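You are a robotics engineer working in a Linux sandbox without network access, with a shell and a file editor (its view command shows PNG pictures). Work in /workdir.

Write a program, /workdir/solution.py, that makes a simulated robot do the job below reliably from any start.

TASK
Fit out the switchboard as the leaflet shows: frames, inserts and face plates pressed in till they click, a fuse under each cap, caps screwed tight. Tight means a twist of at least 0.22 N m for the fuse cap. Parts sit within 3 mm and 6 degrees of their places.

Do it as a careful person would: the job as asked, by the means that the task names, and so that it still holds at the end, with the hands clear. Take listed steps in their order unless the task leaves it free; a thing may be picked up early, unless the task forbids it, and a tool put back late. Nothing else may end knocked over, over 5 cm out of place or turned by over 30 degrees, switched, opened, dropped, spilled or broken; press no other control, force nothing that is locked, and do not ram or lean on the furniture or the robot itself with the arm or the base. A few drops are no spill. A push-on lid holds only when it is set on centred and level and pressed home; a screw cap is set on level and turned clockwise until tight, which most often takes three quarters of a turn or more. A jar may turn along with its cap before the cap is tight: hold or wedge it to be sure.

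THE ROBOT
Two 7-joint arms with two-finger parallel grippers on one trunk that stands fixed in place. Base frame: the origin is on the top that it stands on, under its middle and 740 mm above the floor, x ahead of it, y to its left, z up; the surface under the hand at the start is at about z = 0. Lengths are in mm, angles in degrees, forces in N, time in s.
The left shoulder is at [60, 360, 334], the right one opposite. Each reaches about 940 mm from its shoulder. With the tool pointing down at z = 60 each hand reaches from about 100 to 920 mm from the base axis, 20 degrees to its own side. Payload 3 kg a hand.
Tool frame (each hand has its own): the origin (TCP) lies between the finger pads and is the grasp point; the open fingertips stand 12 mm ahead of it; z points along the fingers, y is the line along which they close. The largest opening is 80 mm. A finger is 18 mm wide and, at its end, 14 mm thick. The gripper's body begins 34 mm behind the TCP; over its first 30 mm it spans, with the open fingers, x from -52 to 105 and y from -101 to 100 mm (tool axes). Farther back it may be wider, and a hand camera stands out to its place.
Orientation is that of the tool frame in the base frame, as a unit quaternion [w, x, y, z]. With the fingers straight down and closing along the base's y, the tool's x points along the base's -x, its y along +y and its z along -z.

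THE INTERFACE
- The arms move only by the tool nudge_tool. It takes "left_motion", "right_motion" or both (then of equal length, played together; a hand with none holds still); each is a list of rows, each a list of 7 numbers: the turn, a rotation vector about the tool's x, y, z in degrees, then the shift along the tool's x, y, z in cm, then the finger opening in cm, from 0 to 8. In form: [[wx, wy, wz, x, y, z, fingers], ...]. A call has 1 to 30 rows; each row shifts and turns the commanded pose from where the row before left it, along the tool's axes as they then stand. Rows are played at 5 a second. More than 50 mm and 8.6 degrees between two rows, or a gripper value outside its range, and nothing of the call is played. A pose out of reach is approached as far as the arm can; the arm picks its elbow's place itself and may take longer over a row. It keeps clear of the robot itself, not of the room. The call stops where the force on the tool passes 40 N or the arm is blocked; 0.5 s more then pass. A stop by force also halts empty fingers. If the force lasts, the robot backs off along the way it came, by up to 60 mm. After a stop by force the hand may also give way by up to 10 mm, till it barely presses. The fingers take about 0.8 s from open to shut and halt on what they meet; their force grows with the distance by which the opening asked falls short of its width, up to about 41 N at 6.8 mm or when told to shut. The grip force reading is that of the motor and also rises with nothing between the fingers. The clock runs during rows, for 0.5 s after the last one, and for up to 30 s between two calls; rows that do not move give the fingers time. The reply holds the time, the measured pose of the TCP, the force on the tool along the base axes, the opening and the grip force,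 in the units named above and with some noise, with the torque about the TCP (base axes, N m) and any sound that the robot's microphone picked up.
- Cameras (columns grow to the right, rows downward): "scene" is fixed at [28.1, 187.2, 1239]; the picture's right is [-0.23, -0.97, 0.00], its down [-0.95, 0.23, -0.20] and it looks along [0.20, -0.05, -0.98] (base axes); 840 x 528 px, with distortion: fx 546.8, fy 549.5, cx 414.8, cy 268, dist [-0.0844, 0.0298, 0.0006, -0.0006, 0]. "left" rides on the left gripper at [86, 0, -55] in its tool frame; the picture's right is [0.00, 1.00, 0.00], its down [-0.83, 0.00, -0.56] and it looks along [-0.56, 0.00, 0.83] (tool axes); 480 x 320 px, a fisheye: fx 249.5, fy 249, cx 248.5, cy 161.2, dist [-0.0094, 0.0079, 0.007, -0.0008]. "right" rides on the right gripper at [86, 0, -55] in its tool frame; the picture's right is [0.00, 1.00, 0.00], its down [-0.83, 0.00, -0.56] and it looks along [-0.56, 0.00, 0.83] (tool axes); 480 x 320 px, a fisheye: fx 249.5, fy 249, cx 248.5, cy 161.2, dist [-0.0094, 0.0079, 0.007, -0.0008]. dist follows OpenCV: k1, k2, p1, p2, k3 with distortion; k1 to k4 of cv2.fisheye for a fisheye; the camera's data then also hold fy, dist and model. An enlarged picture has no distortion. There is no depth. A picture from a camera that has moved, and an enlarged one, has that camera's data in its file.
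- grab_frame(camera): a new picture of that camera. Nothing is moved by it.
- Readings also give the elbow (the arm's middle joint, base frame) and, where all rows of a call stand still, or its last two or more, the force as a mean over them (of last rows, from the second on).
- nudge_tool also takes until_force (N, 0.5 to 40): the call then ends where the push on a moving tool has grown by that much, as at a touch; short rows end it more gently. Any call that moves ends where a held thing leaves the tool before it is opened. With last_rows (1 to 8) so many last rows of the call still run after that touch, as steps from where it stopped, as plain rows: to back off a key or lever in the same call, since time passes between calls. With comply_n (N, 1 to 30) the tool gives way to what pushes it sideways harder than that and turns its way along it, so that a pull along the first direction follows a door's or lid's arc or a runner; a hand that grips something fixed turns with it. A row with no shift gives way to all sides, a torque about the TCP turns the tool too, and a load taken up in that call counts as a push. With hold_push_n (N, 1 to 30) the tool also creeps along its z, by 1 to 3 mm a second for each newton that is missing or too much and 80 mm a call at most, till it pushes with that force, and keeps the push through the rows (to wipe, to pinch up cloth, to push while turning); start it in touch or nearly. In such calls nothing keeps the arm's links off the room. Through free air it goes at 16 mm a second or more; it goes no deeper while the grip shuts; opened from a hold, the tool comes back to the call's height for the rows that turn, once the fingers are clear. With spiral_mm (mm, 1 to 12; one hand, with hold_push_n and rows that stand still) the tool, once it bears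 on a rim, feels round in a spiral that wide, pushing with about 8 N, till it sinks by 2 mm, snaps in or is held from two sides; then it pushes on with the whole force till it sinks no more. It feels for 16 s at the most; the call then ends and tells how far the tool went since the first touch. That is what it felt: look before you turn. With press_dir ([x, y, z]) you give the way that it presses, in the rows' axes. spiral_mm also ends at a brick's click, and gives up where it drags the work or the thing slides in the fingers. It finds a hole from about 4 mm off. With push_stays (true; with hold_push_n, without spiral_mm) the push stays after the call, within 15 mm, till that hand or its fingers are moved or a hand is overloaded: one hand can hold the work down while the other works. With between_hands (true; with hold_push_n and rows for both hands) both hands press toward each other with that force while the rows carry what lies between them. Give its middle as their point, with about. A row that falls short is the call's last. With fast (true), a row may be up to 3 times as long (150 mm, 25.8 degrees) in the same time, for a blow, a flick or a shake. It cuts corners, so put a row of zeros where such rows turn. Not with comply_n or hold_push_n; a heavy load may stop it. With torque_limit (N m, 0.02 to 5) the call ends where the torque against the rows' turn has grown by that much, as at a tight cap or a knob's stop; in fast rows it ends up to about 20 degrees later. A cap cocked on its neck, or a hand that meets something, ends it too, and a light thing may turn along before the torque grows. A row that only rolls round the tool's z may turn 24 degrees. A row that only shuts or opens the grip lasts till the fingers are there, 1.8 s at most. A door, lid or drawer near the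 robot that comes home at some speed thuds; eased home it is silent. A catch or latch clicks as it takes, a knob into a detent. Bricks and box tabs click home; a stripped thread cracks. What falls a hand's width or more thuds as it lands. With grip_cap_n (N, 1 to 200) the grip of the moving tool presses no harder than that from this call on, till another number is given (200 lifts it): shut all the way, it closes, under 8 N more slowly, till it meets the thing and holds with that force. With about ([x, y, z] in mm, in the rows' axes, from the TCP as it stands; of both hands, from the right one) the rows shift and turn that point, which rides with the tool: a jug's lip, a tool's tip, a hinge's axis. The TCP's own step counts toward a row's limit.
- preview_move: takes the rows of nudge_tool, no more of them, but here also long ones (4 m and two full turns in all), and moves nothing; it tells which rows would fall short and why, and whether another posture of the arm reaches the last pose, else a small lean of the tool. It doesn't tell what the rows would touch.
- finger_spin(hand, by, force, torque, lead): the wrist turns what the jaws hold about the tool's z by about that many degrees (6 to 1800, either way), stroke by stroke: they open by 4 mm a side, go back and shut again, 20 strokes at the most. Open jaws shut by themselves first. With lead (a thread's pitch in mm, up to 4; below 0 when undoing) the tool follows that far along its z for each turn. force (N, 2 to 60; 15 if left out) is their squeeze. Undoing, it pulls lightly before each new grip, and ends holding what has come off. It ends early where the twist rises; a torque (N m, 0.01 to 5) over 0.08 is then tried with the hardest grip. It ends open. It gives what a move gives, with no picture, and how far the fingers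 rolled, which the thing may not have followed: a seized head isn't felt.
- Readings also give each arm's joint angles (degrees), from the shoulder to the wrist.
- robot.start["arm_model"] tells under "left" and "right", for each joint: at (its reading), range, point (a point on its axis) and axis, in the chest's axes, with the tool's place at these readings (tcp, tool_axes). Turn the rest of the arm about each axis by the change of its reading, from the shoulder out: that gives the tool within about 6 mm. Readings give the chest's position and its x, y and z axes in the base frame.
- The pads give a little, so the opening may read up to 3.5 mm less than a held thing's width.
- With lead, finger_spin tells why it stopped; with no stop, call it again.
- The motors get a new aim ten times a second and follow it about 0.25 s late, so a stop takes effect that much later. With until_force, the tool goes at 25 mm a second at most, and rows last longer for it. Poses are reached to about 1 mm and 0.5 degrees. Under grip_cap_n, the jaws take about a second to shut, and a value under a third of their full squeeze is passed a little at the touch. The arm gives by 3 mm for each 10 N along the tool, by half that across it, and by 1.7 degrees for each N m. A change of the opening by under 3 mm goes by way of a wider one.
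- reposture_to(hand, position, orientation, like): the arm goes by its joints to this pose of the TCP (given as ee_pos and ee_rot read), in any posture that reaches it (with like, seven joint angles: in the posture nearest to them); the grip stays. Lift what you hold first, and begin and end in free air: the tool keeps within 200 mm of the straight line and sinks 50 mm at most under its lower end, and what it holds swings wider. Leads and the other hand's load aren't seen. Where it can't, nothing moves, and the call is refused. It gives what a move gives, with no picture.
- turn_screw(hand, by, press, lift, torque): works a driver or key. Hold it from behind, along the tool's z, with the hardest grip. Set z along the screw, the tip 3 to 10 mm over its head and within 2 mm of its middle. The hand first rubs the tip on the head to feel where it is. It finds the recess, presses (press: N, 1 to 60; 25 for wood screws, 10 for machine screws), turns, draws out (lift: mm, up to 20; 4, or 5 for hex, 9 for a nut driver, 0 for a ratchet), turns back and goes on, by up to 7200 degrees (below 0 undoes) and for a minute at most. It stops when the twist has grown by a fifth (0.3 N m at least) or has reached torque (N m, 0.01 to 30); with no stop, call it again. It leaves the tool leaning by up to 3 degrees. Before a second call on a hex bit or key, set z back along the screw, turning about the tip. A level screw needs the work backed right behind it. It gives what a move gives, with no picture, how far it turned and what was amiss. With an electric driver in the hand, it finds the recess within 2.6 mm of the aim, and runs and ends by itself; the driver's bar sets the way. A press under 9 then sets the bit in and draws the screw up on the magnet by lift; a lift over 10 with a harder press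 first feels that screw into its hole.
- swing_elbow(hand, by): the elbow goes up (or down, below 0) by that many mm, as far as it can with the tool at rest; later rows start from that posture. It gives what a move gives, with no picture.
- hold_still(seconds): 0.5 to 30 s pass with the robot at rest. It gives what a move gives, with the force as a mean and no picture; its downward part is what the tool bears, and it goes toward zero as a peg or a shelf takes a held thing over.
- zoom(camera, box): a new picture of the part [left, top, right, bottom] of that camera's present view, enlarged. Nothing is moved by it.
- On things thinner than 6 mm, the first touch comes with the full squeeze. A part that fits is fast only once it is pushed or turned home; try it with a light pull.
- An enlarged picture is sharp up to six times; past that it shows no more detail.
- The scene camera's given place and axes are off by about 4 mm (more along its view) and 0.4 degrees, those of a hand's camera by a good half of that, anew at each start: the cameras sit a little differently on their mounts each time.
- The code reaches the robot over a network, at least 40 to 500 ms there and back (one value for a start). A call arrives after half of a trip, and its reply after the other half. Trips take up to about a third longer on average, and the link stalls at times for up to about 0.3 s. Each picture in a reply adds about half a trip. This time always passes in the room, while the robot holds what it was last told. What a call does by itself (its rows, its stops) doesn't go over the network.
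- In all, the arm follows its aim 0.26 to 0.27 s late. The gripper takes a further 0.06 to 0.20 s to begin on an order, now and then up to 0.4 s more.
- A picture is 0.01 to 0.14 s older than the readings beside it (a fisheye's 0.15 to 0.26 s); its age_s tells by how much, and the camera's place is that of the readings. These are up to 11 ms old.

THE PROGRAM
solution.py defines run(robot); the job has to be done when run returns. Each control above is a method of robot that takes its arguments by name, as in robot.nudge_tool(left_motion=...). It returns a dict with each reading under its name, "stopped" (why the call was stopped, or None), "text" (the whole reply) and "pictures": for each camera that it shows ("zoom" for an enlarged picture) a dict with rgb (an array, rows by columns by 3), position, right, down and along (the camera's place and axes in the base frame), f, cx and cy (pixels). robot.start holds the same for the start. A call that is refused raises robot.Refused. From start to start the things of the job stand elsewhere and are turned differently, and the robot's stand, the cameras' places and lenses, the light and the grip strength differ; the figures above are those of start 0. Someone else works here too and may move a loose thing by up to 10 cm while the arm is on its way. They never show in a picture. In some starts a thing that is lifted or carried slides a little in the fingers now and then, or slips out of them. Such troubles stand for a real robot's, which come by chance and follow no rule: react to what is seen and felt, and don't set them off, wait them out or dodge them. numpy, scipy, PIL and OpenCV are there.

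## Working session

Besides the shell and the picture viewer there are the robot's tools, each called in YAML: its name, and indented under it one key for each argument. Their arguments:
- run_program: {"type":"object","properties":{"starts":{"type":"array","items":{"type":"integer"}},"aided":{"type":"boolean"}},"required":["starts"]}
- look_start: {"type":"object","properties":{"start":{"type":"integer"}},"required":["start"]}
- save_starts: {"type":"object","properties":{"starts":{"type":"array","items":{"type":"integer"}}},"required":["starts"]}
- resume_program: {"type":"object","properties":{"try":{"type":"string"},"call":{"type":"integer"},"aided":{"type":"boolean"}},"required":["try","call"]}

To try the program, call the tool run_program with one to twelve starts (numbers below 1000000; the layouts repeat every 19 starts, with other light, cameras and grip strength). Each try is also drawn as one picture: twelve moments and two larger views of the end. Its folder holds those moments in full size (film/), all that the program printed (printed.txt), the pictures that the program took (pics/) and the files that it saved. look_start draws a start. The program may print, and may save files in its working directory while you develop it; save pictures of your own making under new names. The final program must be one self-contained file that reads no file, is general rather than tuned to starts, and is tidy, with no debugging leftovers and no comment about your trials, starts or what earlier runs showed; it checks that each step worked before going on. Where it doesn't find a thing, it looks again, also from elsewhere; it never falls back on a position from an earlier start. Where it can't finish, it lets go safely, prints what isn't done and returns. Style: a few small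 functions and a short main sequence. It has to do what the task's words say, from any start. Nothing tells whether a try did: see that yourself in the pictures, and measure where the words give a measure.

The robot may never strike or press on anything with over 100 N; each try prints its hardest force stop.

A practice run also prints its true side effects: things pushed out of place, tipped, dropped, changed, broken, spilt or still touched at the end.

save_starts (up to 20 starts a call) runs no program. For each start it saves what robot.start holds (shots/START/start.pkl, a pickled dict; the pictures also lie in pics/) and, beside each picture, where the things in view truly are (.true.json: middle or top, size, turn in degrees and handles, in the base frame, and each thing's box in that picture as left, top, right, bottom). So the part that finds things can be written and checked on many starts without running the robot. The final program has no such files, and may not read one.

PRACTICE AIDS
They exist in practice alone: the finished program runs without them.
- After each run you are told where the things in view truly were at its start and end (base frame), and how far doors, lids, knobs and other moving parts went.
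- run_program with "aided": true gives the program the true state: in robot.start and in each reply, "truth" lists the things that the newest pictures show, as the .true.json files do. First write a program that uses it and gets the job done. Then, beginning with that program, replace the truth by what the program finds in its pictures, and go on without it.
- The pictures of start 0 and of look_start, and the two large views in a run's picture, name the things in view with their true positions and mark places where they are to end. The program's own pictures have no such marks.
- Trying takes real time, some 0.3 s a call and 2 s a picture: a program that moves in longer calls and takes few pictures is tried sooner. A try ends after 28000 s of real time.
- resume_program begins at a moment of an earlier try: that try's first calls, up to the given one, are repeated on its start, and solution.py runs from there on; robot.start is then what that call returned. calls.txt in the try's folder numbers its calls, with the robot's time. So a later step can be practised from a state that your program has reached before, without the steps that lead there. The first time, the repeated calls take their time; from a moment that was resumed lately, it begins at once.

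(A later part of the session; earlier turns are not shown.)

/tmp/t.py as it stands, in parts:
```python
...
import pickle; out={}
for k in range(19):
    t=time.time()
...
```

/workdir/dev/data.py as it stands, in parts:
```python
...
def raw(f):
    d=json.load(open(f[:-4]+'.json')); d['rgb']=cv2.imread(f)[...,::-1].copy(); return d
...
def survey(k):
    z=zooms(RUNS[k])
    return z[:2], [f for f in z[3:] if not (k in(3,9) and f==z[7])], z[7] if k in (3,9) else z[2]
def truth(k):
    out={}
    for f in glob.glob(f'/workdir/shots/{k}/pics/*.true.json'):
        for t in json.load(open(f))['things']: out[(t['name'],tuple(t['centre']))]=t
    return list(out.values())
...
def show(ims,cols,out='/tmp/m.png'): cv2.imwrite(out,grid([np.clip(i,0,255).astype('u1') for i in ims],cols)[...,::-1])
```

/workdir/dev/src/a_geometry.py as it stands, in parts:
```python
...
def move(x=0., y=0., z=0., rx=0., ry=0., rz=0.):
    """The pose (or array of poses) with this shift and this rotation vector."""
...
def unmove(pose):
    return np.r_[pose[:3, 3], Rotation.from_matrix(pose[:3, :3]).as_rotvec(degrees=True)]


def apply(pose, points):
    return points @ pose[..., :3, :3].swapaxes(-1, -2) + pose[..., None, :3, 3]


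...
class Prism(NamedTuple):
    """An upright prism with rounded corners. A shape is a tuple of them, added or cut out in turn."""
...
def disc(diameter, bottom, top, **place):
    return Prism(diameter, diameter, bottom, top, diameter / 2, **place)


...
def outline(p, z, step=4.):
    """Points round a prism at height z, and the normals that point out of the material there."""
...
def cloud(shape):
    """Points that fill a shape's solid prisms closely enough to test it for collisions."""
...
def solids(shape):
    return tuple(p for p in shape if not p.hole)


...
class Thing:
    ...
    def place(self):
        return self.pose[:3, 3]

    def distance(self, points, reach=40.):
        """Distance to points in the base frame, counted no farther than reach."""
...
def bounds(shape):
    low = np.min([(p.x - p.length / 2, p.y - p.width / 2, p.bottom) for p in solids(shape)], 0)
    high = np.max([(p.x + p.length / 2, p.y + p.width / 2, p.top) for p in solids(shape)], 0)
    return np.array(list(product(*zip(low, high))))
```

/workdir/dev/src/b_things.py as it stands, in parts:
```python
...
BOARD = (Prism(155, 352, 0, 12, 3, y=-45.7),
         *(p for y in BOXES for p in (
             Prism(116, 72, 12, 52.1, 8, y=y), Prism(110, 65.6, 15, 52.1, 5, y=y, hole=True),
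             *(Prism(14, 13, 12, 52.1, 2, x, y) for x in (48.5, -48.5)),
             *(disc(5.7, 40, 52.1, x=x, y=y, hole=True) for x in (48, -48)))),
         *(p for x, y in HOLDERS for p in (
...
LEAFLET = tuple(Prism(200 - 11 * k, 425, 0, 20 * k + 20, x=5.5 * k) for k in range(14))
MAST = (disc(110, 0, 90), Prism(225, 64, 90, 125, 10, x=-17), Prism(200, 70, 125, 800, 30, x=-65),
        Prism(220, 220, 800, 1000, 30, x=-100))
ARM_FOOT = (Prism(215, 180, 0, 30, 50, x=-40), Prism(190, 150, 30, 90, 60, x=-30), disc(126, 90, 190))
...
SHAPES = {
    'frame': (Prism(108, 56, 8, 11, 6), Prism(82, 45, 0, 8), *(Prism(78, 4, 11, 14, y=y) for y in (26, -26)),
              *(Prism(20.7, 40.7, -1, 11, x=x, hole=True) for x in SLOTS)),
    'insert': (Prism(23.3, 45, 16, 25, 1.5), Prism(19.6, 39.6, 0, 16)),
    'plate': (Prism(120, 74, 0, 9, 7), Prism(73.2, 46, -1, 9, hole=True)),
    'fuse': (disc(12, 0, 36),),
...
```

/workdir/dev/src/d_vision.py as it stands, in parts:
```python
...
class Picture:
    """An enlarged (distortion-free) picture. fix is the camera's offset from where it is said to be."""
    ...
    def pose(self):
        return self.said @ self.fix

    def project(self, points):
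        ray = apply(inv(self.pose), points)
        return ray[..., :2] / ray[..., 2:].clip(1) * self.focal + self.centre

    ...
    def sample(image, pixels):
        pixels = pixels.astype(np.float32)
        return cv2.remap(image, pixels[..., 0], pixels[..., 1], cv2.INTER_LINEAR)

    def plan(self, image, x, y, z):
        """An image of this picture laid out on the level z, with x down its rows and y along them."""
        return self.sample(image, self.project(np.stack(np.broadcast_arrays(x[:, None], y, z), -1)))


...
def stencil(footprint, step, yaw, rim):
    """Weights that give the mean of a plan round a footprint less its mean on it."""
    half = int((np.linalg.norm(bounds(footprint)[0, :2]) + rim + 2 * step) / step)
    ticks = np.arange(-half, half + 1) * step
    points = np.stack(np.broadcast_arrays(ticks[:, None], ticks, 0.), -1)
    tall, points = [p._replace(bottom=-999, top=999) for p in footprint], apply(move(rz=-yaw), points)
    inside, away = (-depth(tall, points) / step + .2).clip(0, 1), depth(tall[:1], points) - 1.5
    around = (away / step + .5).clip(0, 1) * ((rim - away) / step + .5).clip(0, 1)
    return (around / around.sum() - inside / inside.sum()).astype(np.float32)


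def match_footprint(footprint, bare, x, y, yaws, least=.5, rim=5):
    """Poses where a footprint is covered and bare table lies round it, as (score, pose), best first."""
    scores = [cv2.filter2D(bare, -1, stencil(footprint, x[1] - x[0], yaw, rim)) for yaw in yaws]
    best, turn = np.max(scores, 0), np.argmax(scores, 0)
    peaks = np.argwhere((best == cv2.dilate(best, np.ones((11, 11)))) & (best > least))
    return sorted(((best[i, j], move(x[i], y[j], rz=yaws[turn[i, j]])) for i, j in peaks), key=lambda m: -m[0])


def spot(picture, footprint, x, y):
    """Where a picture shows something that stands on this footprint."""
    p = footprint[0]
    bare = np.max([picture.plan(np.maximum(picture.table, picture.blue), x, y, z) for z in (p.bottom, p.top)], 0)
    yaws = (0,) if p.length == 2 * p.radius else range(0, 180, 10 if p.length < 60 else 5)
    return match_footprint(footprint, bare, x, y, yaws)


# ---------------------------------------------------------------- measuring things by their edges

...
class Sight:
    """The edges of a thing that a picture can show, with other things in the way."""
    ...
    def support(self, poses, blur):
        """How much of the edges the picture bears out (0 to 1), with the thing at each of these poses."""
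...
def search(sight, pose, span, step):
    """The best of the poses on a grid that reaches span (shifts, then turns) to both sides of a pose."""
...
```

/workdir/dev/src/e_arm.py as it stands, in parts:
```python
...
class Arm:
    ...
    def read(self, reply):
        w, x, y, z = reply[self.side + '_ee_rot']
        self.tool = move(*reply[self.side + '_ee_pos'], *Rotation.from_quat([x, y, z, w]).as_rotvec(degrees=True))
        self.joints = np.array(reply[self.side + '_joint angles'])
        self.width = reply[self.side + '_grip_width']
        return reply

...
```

View /tmp/m.png

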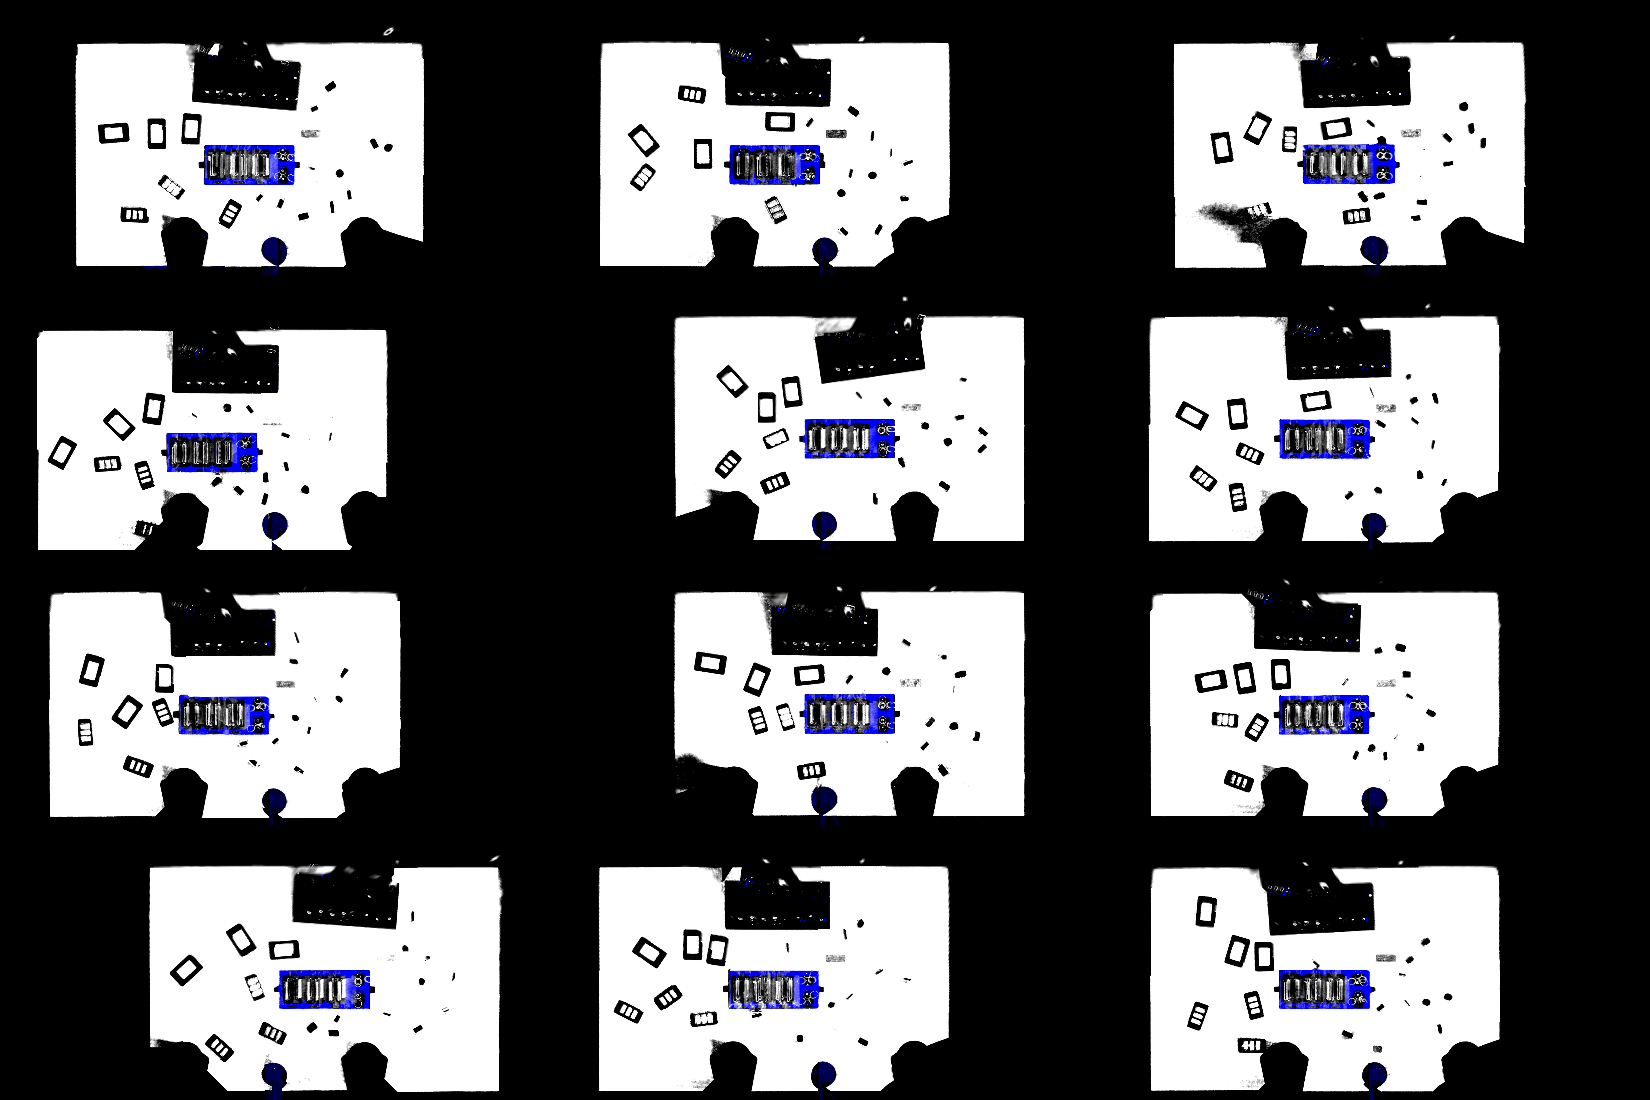

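```bash
cd /workdir/dev; top -bn1 | head -12 | cut -c1-100; nproc; cat /sys/fs/cgroup/cpu.max; sed -i 's/range(19)/range(1)/' /tmp/t.py; sed -i 's/^show.*//' /tmp/t.py; python -m cProfile -s tottime /tmp/t.py | head -16 | cut -c1-150; OMP_NUM_THREADS=1 OPENBLAS_NUM_THREADS=1 python -c "
import cv2; print(cv2.getNumThreads()); cv2.setNumThreads(1); exec(open('/tmp/t.py').read())"
```

```text
top - 18:36:58 up  1:24,  0 users,  load average: 0.73, 0.87, 0.73
Tasks: 74 total, 1 running, 73 sleep, 0 d-sleep, 0 stopped, 0 zombie
%Cpu(s):  0.0 us,  2.3 sy,  0.0 ni, 93.2 id,  2.3 wa,  0.0 hi,  0.0 si,  2.3 st 
MiB Mem :   3991.8 total,   3699.8 free,    290.7 used,    219.1 buff/cache     
MiB Swap:      0.0 total,      0.0 free,      0.0 used.   3701.0 avail Mem 

  PID USER      PR  NI    VIRT    RES    SHR S  %CPU  %MEM     TIME+ COMMAND
 2726 agent     20   0    8484   5600   3348 R   4.9   0.1   0:00.02 top
    1 root      10 -10   67256  12720   9772 S   0.0   0.3   0:26.21 process_a+
    2 root      20   0       0      0      0 S   0.0   0.0   0:00.01 kthreadd
    3 root      20   0       0      0      0 S   0.0   0.0   0:00.00 pool_work+
    4 root       0 -20       0      0      0 I   0.0   0.0   0:00.00 kworker/R+
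2
0 (np.float64(828.0), np.float64(-596.0), np.float64(792.0)) [(0.55, array([336., 148.,   0.])), (0.51, array([-88., 364.,  92.]))] [(0.74, array([672
         556773 function calls (541760 primitive calls) in 22.994 seconds

   Ordered by: internal time

   ncalls  tottime  percall  cumtime  percall filename:lineno(function)
      120    7.253    0.060    7.253    0.060 {filter2D}
        2    5.663    2.831    5.663    2.831 {method 'argmax' of 'numpy.ndarray' objects}
      372    3.999    0.011    3.999    0.011 {method 'reduce' of 'numpy.ufunc' objects}
       10    1.137    0.114    2.685    0.269 <string>:172(__init__)
      142    1.089    0.008    1.089    0.008 <string>:40(apply)
      249    0.709    0.003    0.709    0.003 {method 'astype' of 'numpy.ndarray' objects}
      787    0.450    0.001    0.450    0.001 {method 'read' of '_io.BufferedReader' objects}
      374    0.433    0.001    0.434    0.001 shape_base.py:380(stack)
      140    0.345    0.002    0.386    0.003 _linalg.py:2623(norm)
    77/74    0.209    0.003    0.237    0.003 {built-in method _imp.create_dynamic}
2
0 (np.float64(828.0), np.float64(-596.0), np.float64(792.0)) [(0.55, array([336., 148.,   0.])), (0.51, array([-88., 364.,  92.]))] [(0.74, array([672., 112.,  -4.])), (0.52, array([336., 112.,   8.]))] 20.5cat: /sys/fs/cgroup/cpu.max: No such file or directory
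```

```bash
cd /workdir/dev; python - <<'E'
p='src/d_vision.py'; s=open(p).read()
s=s.replace("half = int((np.linalg.norm(bounds(footprint)[0, :2]) + rim + 2 * step) / step)","half = int((np.linalg.norm(bounds(footprint)[:, :2], axis=1).max() + rim + 2 * step) / step)")
s=s.replace("""    scores = [cv2.filter2D(bare, -1, stencil(footprint, x[1] - x[0], yaw, rim)) for yaw in yaws]
    best, turn = np.max(scores, 0), np.argmax(scores, 0)
""","""    best, turn = np.zeros_like(bare), np.zeros_like(bare)
    for yaw in yaws:
        score = cv2.filter2D(bare, -1, stencil(footprint, round(x[1] - x[0]), yaw, rim))
        turn[score > best] = yaw
        best = np.maximum(best, score)
""").replace("rz=yaws[turn[i, j]]","rz=turn[i, j]")
s=s.replace("""    bare = np.max([picture.plan(np.maximum(picture.table, picture.blue), x, y, z) for z in (p.bottom, p.top)], 0)""","""    bare = np.maximum(*(picture.plan(np.maximum(picture.table, picture.blue), x, y, z) for z in (p.bottom, p.top)))""")
open(p,'w').write(s)
E
cat > lib.py <<'E'
import sys,time,pickle,os; sys.path.insert(0,'/workdir/dev')
from data import *
def load(*names): return ''.join(open(glob.glob(f'/workdir/dev/src/{n}_*')[0]).read() for n in names)
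E
cat > /tmp/t.py <<'E'
from lib import *
exec(load(*'abd'))
FP=dict(plate=(Prism(120,74,2,9,7),Prism(73.2,46,0,9,hole=True)),frame=(Prism(108,56,8,11,6),*(Prism(20.7,40.7,0,11,x=x,hole=True) for x in (-24.5,0,24.5))),
 insert=(Prism(23.3,45,18,25,2),),cap=(disc(34,8,30),),fuse=(disc(12,14,28),),lying=(Prism(32,12,4,8),),stand=(Prism(84,36,14,20),))
BLUE=(BOARD[0],*(p._replace(hole=True) for p in BOARD if p.length in(116,44)))
out={}
for k in range(19):
    t=time.time()
    ov,tiles,leaf=survey(k); ov=[Picture(raw(f),move()) for f in ov]
    pics=[Picture(raw(f),move(),ov[int(i<4)].wood) for i,f in enumerate(tiles)]
    t1=time.time()
    x,y=np.arange(-100,1000,5.),np.arange(-1000,1000,5.)
    wood=np.max([p.plan(p.table,x,y,0) for p in ov],0); w=cv2.morphologyEx((wood>.5).astype('u1'),cv2.MORPH_OPEN,np.ones((11,11)))
    r,c=np.nonzero(w); ext=x[r.max()],y[c.min()],y[c.max()]; x,y=x[:r.max()],y[c.min():c.max()]
    wood=np.max([p.plan(p.table,x,y,3) for p in ov+pics],0); blue=np.max([p.plan(p.blue,x,y,12) for p in pics],0)
    b=match_footprint(BLUE,1-blue,x,y,range(0,360,3),.3,12); l=match_footprint(LEAFLET[:1],wood,x,y,range(-30,30,2),.3,20)
    t2=time.time()
    c=[]
    for i,p in enumerate(pics):
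        x,y=(np.arange(max(-300+v,lo),min(300+v,hi),2.) for v,lo,hi in zip(p.pose[:2,3],(-100,ext[1]),(ext[0],ext[2])))
        for n,fp in FP.items():
            for s,T in spot(p,fp,x,y):
                top=apply(T,outline(fp[0]._replace(length=fp[0].length-4,width=fp[0].width-4,radius=max(0,fp[0].radius-2)),fp[0].top)[0])
                c.append((s,n,T,i,np.median(p.sample(p.colour,p.project(top)[None])[0],0)))
    print(k,[(round(float(s),2),unmove(T)[[0,1,5]]) for s,T in b[:2]],unmove(l[0][1])[[0,1,5]],len(c),np.diff([t,t1,t2,time.time()]),flush=True)
    out[k]=(ext,b[0][1],l[0][1],c)
pickle.dump(out,open('/tmp/fixed.pkl','wb'))
E
export PYTHONPATH=/workdir/dev MALLOC_TRIM_THRESHOLD_=2000000000 MALLOC_MMAP_THRESHOLD_=1000000000; timeout 550 python /tmp/t.py
```

```text
Traceback (most recent call last):
  File "/tmp/t.py", line 1, in <module>
    from lib import *
  File "/workdir/dev/lib.py", line 2, in <module>
    from data import *
  File "/workdir/dev/data.py", line 1, in <module>
    import json,glob,cv2,numpy as np,sys
ModuleNotFoundError: No module named 'cv2'
```

```bash
cd /workdir/dev; echo $PYTHONPATH; cat > /workdir/dev/py <<'E'
#!/bin/bash
export PYTHONPATH=/workdir/dev:$PYTHONPATH MALLOC_TRIM_THRESHOLD_=2000000000 MALLOC_MMAP_THRESHOLD_=1000000000 OPENBLAS_NUM_THREADS=1
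exec timeout 560 python "$@"
E
chmod +x py; ./py /tmp/t.py
```

```text
0 [(0.57, array([340., 145.,   0.])), (0.38, array([340.,  70.,   0.]))] [670. 115.  -4.] 1118 [ 1.7   2.56 18.11]
1 [(0.63, array([340., 240.,   0.])), (0.46, array([340., 155., 180.]))] [670. 190.   0.] 770 [ 3.59  1.62 19.13]
2 [(0.55, array([340., 135.,   0.])), (0.41, array([340.,  65.,   0.]))] [670.  75.   2.] 833 [ 0.6   1.83 18.25]
3 [(0.57, array([290., 295.,   0.])), (0.39, array([290., 225.,   0.]))] [625. 195.   0.] 755 [ 0.45  1.61 18.9 ]
4 [(0.54, array([340., -55.,   0.])), (0.38, array([ 340., -120.,    0.]))] [ 690. -185.    8.] 1372 [ 0.45  1.8  18.94]
5 [(0.6, array([340., 245.,   0.])), (0.43, array([340., 155., 180.]))] [680. 145.   2.] 741 [ 0.4   1.55 19.02]
6 [(0.53, array([340., 240.,   0.])), (0.34, array([340., 170.,   0.]))] [670. 205.   0.] 649 [ 0.44  1.4  19.07]
7 [(0.53, array([340., -55.,   0.])), (0.38, array([ 340., -145.,  180.]))] [675.   0.  -2.] 859 [ 0.41  1.97 20.25]
8 [(0.62, array([340., 245.,   0.])), (0.43, array([340., 165.,   0.]))] [695. 270.  -2.] 763 [ 0.47  1.77 19.28]
9 [(0.54, array([ 340., -155.,    0.])), (0.37, array([ 340., -240.,  180.]))] [ 695. -280.   -4.] 1271 [ 0.43  1.53 18.39]
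10 [(0.65, array([340., 245.,   0.])), (0.44, array([340., 155., 180.]))] [675. 190.   0.] 742 [ 0.43  1.78 21.14]
11 [(0.56, array([340., 240.,   0.])), (0.41, array([340., 160.,   0.]))] [665. 215.   4.] 974 [ 0.45  1.76 17.26]
12 [(0.63, array([290., 195.,   0.])), (0.43, array([290., 105., 180.]))] [625. 180.  -2.] 893 [ 0.43  1.89 16.83]
13 [(0.58, array([340., -60.,   0.])), (0.41, array([ 340., -145.,  180.]))] [ 650. -140.    2.] 988 [ 0.47  1.58 18.98]
14 [(0.63, array([340., 245.,   0.])), (0.45, array([340., 165.,   0.]))] [635. 145.   4.] 617 [ 1.03  1.72 19.91]
15 [(0.51, array([340., 235.,   0.])), (0.4, array([340., 165.,   0.]))] [670. 185.  -2.] 650 [ 0.35  1.66 16.43]
16 [(0.53, array([ 340., -165.,    0.])), (0.39, array([ 345., -240.,    0.]))] [ 690. -145.   10.] 894 [ 0.42  1.53 16.91]
17 [(0.62, array([340., -55.,   0.])), (0.47, array([ 340., -145.,  180.]))] [685. -80.  -6.] 1043 [ 0.38  1.59 17.12]
18 [(0.59, array([340., 240.,   0.])), (0.42, array([340., 150., 180.]))] [590. 235.  -4.] 735 [ 0.39  1.51 17.95]
```

```bash
cd /workdir/dev; cat >> src/b_things.py <<'E'


class Rest(NamedTuple):
    """A way in which a part can rest on the table: its pose over the footprint that pictures then show."""
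    kind: str
    footprint: tuple
    pose: np.ndarray = move()


RESTS = (Rest('frame', SHAPES['frame'][:1] + SHAPES['frame'][4:]), Rest('plate', SHAPES['plate']),
         Rest('insert', SHAPES['insert'][:1]), Rest('cap', (disc(34, 8, 30),)), Rest('fuse', (disc(12, 14, 28),)),
         Rest('fuse', (Prism(32, 12, 4, 8),), move(-18, 0, 6, ry=90)), Rest('stand', (Prism(84, 36, 14, 20),)))


@dataclass(eq=False)
class Part(Thing):
    kind: str = ''
    score: float = 0.
    colour: np.ndarray = None


E
python - <<'E'
p='src/d_vision.py'; s=open(p).read()
a=s.index("def spot("); b=s.index("# ---------------------------------------------------------------- measuring")
s=s[:a]+'''def overlap(a, b):
    """Whether two things stand over the same bit of table."""
    if np.linalg.norm(a.place - b.place) > sum(np.linalg.norm(bounds(t.shape), axis=1).max() for t in (a, b)):
        return False
    sunk = lambda a, b: b.distance(apply(a.pose, cloud(a.shape)) * [1, 1, 0] + [0, 0, 5]).min()
    return min(sunk(a, Thing(solids(b.shape), b.pose)), sunk(b, Thing(solids(a.shape), a.pose))) < -2


def spot(picture, x, y, reach):
    """All that looks like a part within reach of a point of the table."""
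    bare, found = np.maximum(picture.table, picture.blue), []
    for rest in RESTS:
        face = rest.footprint[0]
        step = int(np.clip(min(face.length, face.width) / 8, 2, 4))
        ticks = np.arange(-reach - face.length, reach + face.length, step)
        plan = np.maximum(*(picture.plan(bare, x + ticks, y + ticks, z) for z in (face.bottom, face.top)))
        yaws = (0,) if face.length == 2 * face.radius else range(0, 180, 10 if face.length > 60 else 15)
        for score, pose in match_footprint(rest.footprint, plan, x + ticks, y + ticks, yaws, .55):
            if abs(pose[:2, 3] - [x, y]).max() < reach:
                found.append(Part(SHAPES[rest.kind], pose @ rest.pose, kind=rest.kind, score=score))
    return found


'''+s[b:]
open(p,'w').write(s)
E
cat > /tmp/t.py <<'E'
from lib import *
exec(load(*'abd'))
F=pickle.load(open('/tmp/fixed.pkl','rb')); out={}
for k in range(19):
    t=time.time()
    ov,tiles,leaf=survey(k); ov=[Picture(raw(f),move()) for f in ov]
    pics=[Picture(raw(f),move(),ov[int(i<4)].wood) for i,f in enumerate(tiles)]
    ext,B,L,_=F[k]; board=Thing(BOARD,B)
    s=Sight(max(pics,key=lambda p:len(Sight(p,board).points)),board); board.pose=search(s,B,(10,20,0,0,0,2),2); board.pose=search(s,board.pose,(2,2,0,0,0,.6),.7)
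    fixed=[board,Thing(LEAFLET,L),Thing(MAST),*(Thing(ARM_FOOT,move(60,y)) for y in (360,-360))]
    c=[]; t1=time.time()
    for i,p in enumerate(pics):
        for q in spot(p,*p.pose[:2,3],270):
            q.pic=i
            if -60<q.place[0]<ext[0] and ext[1]<q.place[1]<ext[2] and min(f.distance(q.place*[1,1,0]+[0,0,2.]) for f in fixed)>2: c.append(q)
    t2=time.time()
    c.sort(key=lambda q:-q.score-.15*(q.kind in('frame','plate'))); keep=[]
    for q in c:
        o=next((o for o in keep if overlap(o,q)),None)
        if o is None: keep.append(q); q.views=[q]
        elif o.kind==q.kind and np.linalg.norm(o.place-q.place)<12: o.views.append(q)
    t3=time.time()
    for o in keep:
      for q in o.views:
        s=Sight(pics[q.pic],q); q.sup=0
        if len(s.points)>5:
            lie=abs(q.pose[2,2])<.5
            q.pose=search(s,q.pose,(0,3,3,9,0,0) if lie else (3,3,0,0,0,0 if q.kind in('cap','fuse') else 9),1.); q.sup=s.support(q.pose[None],.5)[0]
    tr=truth(k); line=''
    for n in SHAPES:
        line+=' '+n+':'
        for o in keep:
            if o.kind!=n: continue
            cen=apply(o.pose,np.array([[0,0,10.]]))[0]
            m=[x for x in tr if np.hypot(*(cen[:2]-x['centre'][:2]))<14]; o.true=m[0]['name'] if m else None
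            for x in m: x['hit']=o
            line+=' %s%d/%d'%('*' if m else '',o.score*100,max(q.sup for q in o.views)*100)
    print(k,unmove(board.pose)[[0,1,5]],line,'MISS',[(x['name'],x['centre']) for x in tr if 'hit' not in x],np.diff([t,t1,t2,t3,time.time()]).round(),flush=True)
    out[k]=(ext,board.pose,L,[dict(kind=o.kind,pose=o.pose,score=o.score,true=o.true,views=[(q.pic,q.pose,q.score,q.sup) for q in o.views]) for o in keep])
pickle.dump(out,open('/tmp/found.pkl','wb'))
E
./py /tmp/t.py
```

```text
0 [338.67 141.    -0.3 ]  frame: *86/71 *81/74 78/81 insert: *93/73 *93/86 *92/87 *92/89 *92/87 *91/76 *90/72 *90/72 *75/74 plate: *89/91 *80/92 *76/90 fuse: *82/71 *80/66 62/58 58/42 58/36 57/49 56/34 56/40 56/40 cap: 91/70 89/61 stand: 83/69 MISS [] [32.  8.  0.  3.]
1 [338.66 241.33  -0.25]  frame: *90/72 *82/85 *77/77 insert: *98/83 *96/84 *95/71 *95/74 *92/81 91/82 88/75 *88/88 *69/75 plate: *95/92 *93/92 *89/92 fuse: *80/81 *71/64 60/49 60/37 *60/40 *59/60 56/45 56/37 55/39 cap: 94/74 *93/69 stand: 92/71 MISS [] [2. 8. 0. 3.]
2 [342. 141.   0.]  frame: *85/74 *81/85 insert: *96/84 *95/83 *91/75 *91/67 *89/79 *88/82 *84/77 *77/78 64/53 plate: *87/92 *86/92 *84/92 fuse: *73/67 *71/65 *65/50 64/35 64/42 *62/63 62/41 61/38 *59/45 58/40 57/33 *56/55 56/44 cap: 88/61 75/66 *69/50 stand: 67/65 MISS [] [3. 7. 0. 2.]
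3 [286.   291.67   0.  ]  frame: *77/77 *75/82 insert: *97/73 *94/90 *92/76 *92/88 *90/73 *90/84 *89/89 *83/71 63/62 plate: *90/91 *87/92 80/91 fuse: *95/74 *75/69 65/44 62/35 60/42 58/38 57/41 57/42 57/58 cap: 92/71 87/67 stand: 82/65 MISS [('black mounting frame', [-17.0, 507.0, 7.0]), ('pilot lamp', [176.0, 230.0, 13.0])] [3. 9. 0. 3.]
4 [343.33 -59.67   0.  ]  frame: *85/72 *81/73 *81/81 insert: *97/90 *96/75 *93/89 *91/90 *90/77 *90/83 *90/83 *89/71 plate: *94/91 85/90 *85/90 fuse: *94/66 *84/71 66/43 63/49 59/47 cap: 91/72 91/75 *67/52 stand: MISS [] [1. 7. 0. 2.]
5 [340.67 241.    -0.3 ]  frame: *89/69 *83/80 *75/77 insert: *96/84 *95/87 *94/89 *93/70 *92/80 *91/74 *91/73 *89/84 plate: *88/92 87/92 *83/92 fuse: *91/82 *83/78 *63/47 61/47 58/31 57/64 57/42 57/39 57/31 56/38 cap: 94/72 90/74 *65/52 stand: 67/67 MISS [] [1. 7. 0. 2.]
6 [340.67 244.     0.  ]  frame: *85/64 *77/80 *75/75 insert: *96/76 *94/83 *92/71 *92/72 *92/87 *90/76 *89/80 *88/89 plate: *80/91 *73/90 73/91 fuse: *96/90 *82/71 63/41 62/46 62/41 61/39 59/32 58/37 56/32 55/42 cap: 93/74 80/68 stand: 73/70 MISS [('pilot lamp', [505.0, -274.0, 13.0])] [2. 8. 0. 3.]
7 [344.01 -59.67   0.2 ]  frame: *92/71 *84/83 *84/72 insert: *96/84 *96/80 *92/83 *92/75 *90/74 *88/79 *87/75 *85/72 plate: *91/91 85/92 *83/91 fuse: *86/73 *77/68 67/52 *64/54 64/45 61/35 60/38 60/40 59/47 57/36 57/37 cap: 89/73 86/70 stand: 76/65 MISS [] [2. 8. 0. 3.]
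8 [336.66 241.67   0.25]  frame: *84/81 *78/70 *70/76 insert: *94/83 *94/78 *94/78 *93/82 *93/69 *88/87 *88/80 *88/71 *68/77 plate: *90/90 86/91 *84/91 fuse: *89/74 *86/68 65/41 61/44 58/40 57/42 56/44 cap: 91/70 90/65 stand: 64/69 MISS [] [ 2. 13.  0.  4.]
9 [ 336.66 -158.33    0.25]  frame: *89/74 *79/79 *78/75 insert: *97/73 *96/83 *94/86 *89/88 *89/74 *88/73 *86/75 *79/78 plate: *87/91 84/92 *77/91 fuse: *89/71 *76/63 64/42 *64/43 63/43 61/33 *60/62 59/37 59/37 57/38 56/36 56/39 55/40 cap: 95/70 90/70 *68/46 stand: 74/64 MISS [] [2. 8. 0. 5.]
10 [342.67 244.33   0.  ]  frame: *89/65 *79/81 *68/76 insert: *97/75 *95/77 *95/78 *95/75 *93/89 *93/90 *93/84 *92/84 plate: *92/90 *85/91 76/91 fuse: *92/76 *89/72 63/36 59/46 58/37 57/78 56/40 56/41 cap: 91/73 91/69 *64/58 stand: MISS [] [ 3. 12.  0.  3.]
11 [340.   242.67   0.15]  frame: *82/82 *77/77 *74/66 insert: *93/74 *90/79 *89/84 *89/88 *89/77 *88/72 *86/84 *68/88 plate: *94/91 *85/91 79/91 fuse: *94/85 *79/73 65/48 62/46 62/34 61/45 55/43 55/45 55/33 cap: 91/78 90/68 stand: 76/70 MISS [('pilot lamp', [164.0, 110.0, 13.0])] [ 2. 15.  0.  7.]
12 [290.67 191.67   0.15]  frame: 85/81 *85/67 *75/74 insert: *96/82 *92/80 *90/75 *90/79 *87/75 *86/80 *85/89 *81/69 plate: *94/90 *90/92 *76/90 fuse: *82/65 *82/65 66/45 66/41 *61/46 61/36 *59/65 58/20 57/23 56/42 56/32 56/37 cap: 91/75 84/64 *68/60 stand: 77/70 MISS [] [ 4. 14.  0.  3.]
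13 [337.34 -57.33  -0.2 ]  frame: *92/69 *78/76 *76/83 insert: *95/80 *94/82 *94/81 *93/80 *93/89 *92/66 *91/68 *86/77 *70/76 plate: *84/90 *79/90 77/91 fuse: *89/72 *82/64 65/40 62/46 61/40 59/45 56/32 56/35 cap: 92/72 85/71 stand: 56/63 MISS [] [ 2. 11.  0.  6.]
14 [340.   241.    -0.25]  frame: *88/73 *83/82 insert: *96/89 *94/78 *93/78 *91/82 *91/69 *91/82 *89/73 *87/89 plate: *83/91 80/92 *75/91 *68/56 fuse: *97/87 *82/67 65/35 63/45 63/42 63/51 60/37 60/41 56/45 55/37 cap: 94/71 89/68 *64/52 stand: 73/67 MISS [] [ 3. 10.  0.  3.]
15 [341.33 238.33   0.  ]  frame: *81/84 *79/75 *77/70 insert: *96/74 *96/78 *94/71 *93/75 *93/82 *90/69 *89/88 *88/88 plate: *81/91 79/92 *74/93 fuse: *88/69 66/48 *66/74 63/43 62/50 62/43 60/40 60/38 57/43 55/41 55/47 cap: 94/66 86/69 *67/53 stand: 83/65 MISS [] [ 3. 10.  0.  3.]
16 [ 342.   -158.33   -0.4 ]  frame: *87/63 *85/84 *78/77 insert: *93/82 *93/89 *93/70 *92/83 *92/79 *91/73 *90/77 *90/87 *73/75 plate: *86/92 83/92 *82/91 fuse: *86/66 *85/66 *68/67 62/51 60/44 59/34 57/44 57/40 56/36 56/36 56/33 55/48 cap: 93/71 92/72 stand: 73/66 MISS [] [2. 9. 0. 3.]
17 [338.67 -60.33  -0.3 ]  frame: *92/72 *85/80 *80/84 insert: *97/74 *96/89 *94/84 *94/81 *91/83 *91/76 *90/74 *89/72 *71/76 plate: *92/92 *84/93 *82/91 fuse: 96/85 *68/70 65/43 *64/64 62/38 62/45 57/37 55/41 cap: 89/70 88/69 stand: MISS [] [ 2. 11.  0.  4.]
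18 [337.33 241.33   0.  ]  frame: *88/66 *85/81 *83/78 insert: *95/80 *94/80 *94/82 *92/88 *91/74 *90/82 *90/86 *86/80 *73/76 plate: *86/92 *81/91 68/91 fuse: *92/69 *90/74 66/41 65/44 63/47 62/52 61/36 61/47 59/30 59/37 57/36 56/35 56/32 cap: 93/69 93/77 stand: 78/71 MISS [] [ 2. 10.  0.  4.]
```

```bash
cd /workdir; ls; ls dev dev/src; wc -l dev/src/*; cat dev/src/a_geometry.py dev/src/b_things.py
```

```text
dev
pics
runs
shots
solution.py
start0
dev:
__pycache__
ba_board.py
ba_board2.py
ba_parts.py
cal2.npy
data.py
ex.py
fit.py
geo.py
kin.py
lib.py
mont.py
py
src

dev/src:
a_geometry.py
b_things.py
c_kinematics.py
d_vision.py
e_arm.py
x_collect.py
  139 dev/src/a_geometry.py
   48 dev/src/b_things.py
   76 dev/src/c_kinematics.py
  192 dev/src/d_vision.py
  140 dev/src/e_arm.py
   39 dev/src/x_collect.py
  634 total
"""Fits out the switchboard in the leaflet's order: frames, inserts, face plates, fuses, caps.

Every thing is a union of rounded prisms. The same shapes serve to find it in the hand cameras'
pictures, to measure how it sits in the fingers, and to keep the arms clear of it.
Lengths are in mm, angles in degrees, poses are 4 x 4 matrices in the base frame.
"""
from dataclasses import dataclass, field
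from functools import lru_cache
from itertools import product
from typing import NamedTuple

import cv2
import numpy as np
from scipy.sparse.csgraph import shortest_path
from scipy.spatial.distance import cdist
from scipy.spatial.transform import Rotation

inv = np.linalg.inv


class Trouble(Exception):
    """A step did not work out."""


# ---------------------------------------------------------------- poses and shapes

def move(x=0., y=0., z=0., rx=0., ry=0., rz=0.):
    """The pose (or array of poses) with this shift and this rotation vector."""
    v = np.stack(np.broadcast_arrays(x, y, z, rx, ry, rz), -1)
    pose = np.tile(np.eye(4), (*v.shape[:-1], 1, 1))
    pose[..., :3, :3] = Rotation.from_rotvec(v[..., 3:], degrees=True).as_matrix()
    pose[..., :3, 3] = v[..., :3]
    return pose


def unmove(pose):
    return np.r_[pose[:3, 3], Rotation.from_matrix(pose[:3, :3]).as_rotvec(degrees=True)]


def apply(pose, points):
    return points @ pose[..., :3, :3].swapaxes(-1, -2) + pose[..., None, :3, 3]


def unit(v):
    return v / np.linalg.norm(v, axis=-1, keepdims=True)


def dot(a, b):
    return (a * b).sum(-1)


class Prism(NamedTuple):
    """An upright prism with rounded corners. A shape is a tuple of them, added or cut out in turn."""
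    length: float
    width: float
    bottom: float
    top: float
    radius: float = 0.
    x: float = 0.
    y: float = 0.
    hole: bool = False


def disc(diameter, bottom, top, **place):
    return Prism(diameter, diameter, bottom, top, diameter / 2, **place)


def depth(shape, points):
    """Signed distance from a shape to points in its frame."""
    total = np.full(points.shape[:-1], np.inf)
    for p in shape:
        a = abs(points[..., 0] - p.x) - p.length / 2 + p.radius
        b = abs(points[..., 1] - p.y) - p.width / 2 + p.radius
        side = np.hypot(a.clip(0), b.clip(0)) + np.maximum(a, b).clip(None, 0) - p.radius
        end = abs(points[..., 2] - (p.top + p.bottom) / 2) - (p.top - p.bottom) / 2
        d = np.hypot(side.clip(0), end.clip(0)) + np.maximum(side, end).clip(None, 0)
        total = np.maximum(total, -d) if p.hole else np.minimum(total, d)
    return total


@lru_cache(None)
def outline(p, z, step=4.):
    """Points round a prism at height z, and the normals that point out of the material there."""
    rows = []
    a, b = p.length / 2 - p.radius, p.width / 2 - p.radius
    for s in (1, -1):
        rows += [(t, s * b, 0, s) for t in np.linspace(-a, a, int(2 * a / step) + 2)[1:-1]]
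        rows += [(s * a, t, s, 0) for t in np.linspace(-b, b, int(2 * b / step) + 2)[1:-1]]
    n = 4 * int(np.sqrt(p.radius) * 6 / step + 1)
    for t in (np.arange(n) + .5) * 2 * np.pi / n:
        rows.append((np.sign(np.cos(t)) * a, np.sign(np.sin(t)) * b, np.cos(t), np.sin(t)))
    x, y, nx, ny = np.array(rows).T
    normals = np.stack([nx, ny, 0 * nx], 1)
    return np.stack([x + p.x, y + p.y, 0 * x + z], 1) + p.radius * normals, -normals if p.hole else normals


@lru_cache(None)
def cloud(shape):
    """Points that fill a shape's solid prisms closely enough to test it for collisions."""
    points = []
    for p in solids(shape):
        spread = lambda middle, size, step: middle + np.linspace(-.5, .5, int(size / step) + 2) * size
        grid = np.array(list(product(spread(p.x, p.length, 14), spread(p.y, p.width, 14),
                                     spread((p.top + p.bottom) / 2, p.top - p.bottom, 30))))
        points += [grid[depth([p], grid) < .01], outline(p, p.bottom, 14)[0], outline(p, p.top, 14)[0]]
    return np.unique(np.vstack(points).round(1), axis=0)


def solids(shape):
    return tuple(p for p in shape if not p.hole)


@dataclass(eq=False)
class Thing:
    shape: tuple
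    pose: np.ndarray = field(default_factory=move)
    name: str = ''

    @property
    def place(self):
        return self.pose[:3, 3]

    def distance(self, points, reach=40.):
        """Distance to points in the base frame, counted no farther than reach."""
        corners = apply(self.pose, bounds(self.shape))
        near = ((points > corners.min(0) - reach) & (points < corners.max(0) + reach)).all(-1)
        found = np.full(near.shape, reach)
        if near.any():
            found[near] = depth(self.shape, apply(inv(self.pose), points[near])).clip(None, reach)
        return found


@lru_cache(None)
def bounds(shape):
    low = np.min([(p.x - p.length / 2, p.y - p.width / 2, p.bottom) for p in solids(shape)], 0)
    high = np.max([(p.x + p.length / 2, p.y + p.width / 2, p.top) for p in solids(shape)], 0)
    return np.array(list(product(*zip(low, high))))


# ---------------------------------------------------------------- the things of the job

BOXES = (86, 0, -86)
SLOTS = (24.5, 0, -24.5)
HOLDERS = ((38, -178.1), (-38, -178.1))
BOARD = (Prism(155, 352, 0, 12, 3, y=-45.7),
         *(p for y in BOXES for p in (
             Prism(116, 72, 12, 52.1, 8, y=y), Prism(110, 65.6, 15, 52.1, 5, y=y, hole=True),
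             *(Prism(14, 13, 12, 52.1, 2, x, y) for x in (48.5, -48.5)),
             *(disc(5.7, 40, 52.1, x=x, y=y, hole=True) for x in (48, -48)))),
         *(p for x, y in HOLDERS for p in (
             Prism(44, 44, 12, 34, 4, x, y), disc(23, 34, 46, x=x, y=y), disc(12.6, 24, 46, x=x, y=y, hole=True))),
         *(Prism(22, 22, 0, 3, y=y) for y in (141.3, -232.7)))
LEAFLET = tuple(Prism(200 - 11 * k, 425, 0, 20 * k + 20, x=5.5 * k) for k in range(14))
MAST = (disc(110, 0, 90), Prism(225, 64, 90, 125, 10, x=-17), Prism(200, 70, 125, 800, 30, x=-65),
        Prism(220, 220, 800, 1000, 30, x=-100))
ARM_FOOT = (Prism(215, 180, 0, 30, 50, x=-40), Prism(190, 150, 30, 90, 60, x=-30), disc(126, 90, 190))
WALL = (Prism(200, 4000, 0, 2000, x=100),)

SHAPES = {
    'frame': (Prism(108, 56, 8, 11, 6), Prism(82, 45, 0, 8), *(Prism(78, 4, 11, 14, y=y) for y in (26, -26)),
              *(Prism(20.7, 40.7, -1, 11, x=x, hole=True) for x in SLOTS)),
    'insert': (Prism(23.3, 45, 16, 25, 1.5), Prism(19.6, 39.6, 0, 16)),
    'plate': (Prism(120, 74, 0, 9, 7), Prism(73.2, 46, -1, 9, hole=True)),
    'fuse': (disc(12, 0, 36),),
    'cap': (disc(34, 0, 30),),
    'stand': (Prism(84, 36, 0, 20, 2),)}


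class Rest(NamedTuple):
    """A way in which a part can rest on the table: its pose over the footprint that pictures then show."""
    kind: str
    footprint: tuple
    pose: np.ndarray = move()


RESTS = (Rest('frame', SHAPES['frame'][:1] + SHAPES['frame'][4:]), Rest('plate', SHAPES['plate']),
         Rest('insert', SHAPES['insert'][:1]), Rest('cap', (disc(34, 8, 30),)), Rest('fuse', (disc(12, 14, 28),)),
         Rest('fuse', (Prism(32, 12, 4, 8),), move(-18, 0, 6, ry=90)), Rest('stand', (Prism(84, 36, 14, 20),)))


@dataclass(eq=False)
class Part(Thing):
    kind: str = ''
    score: float = 0.
    colour: np.ndarray = None
```

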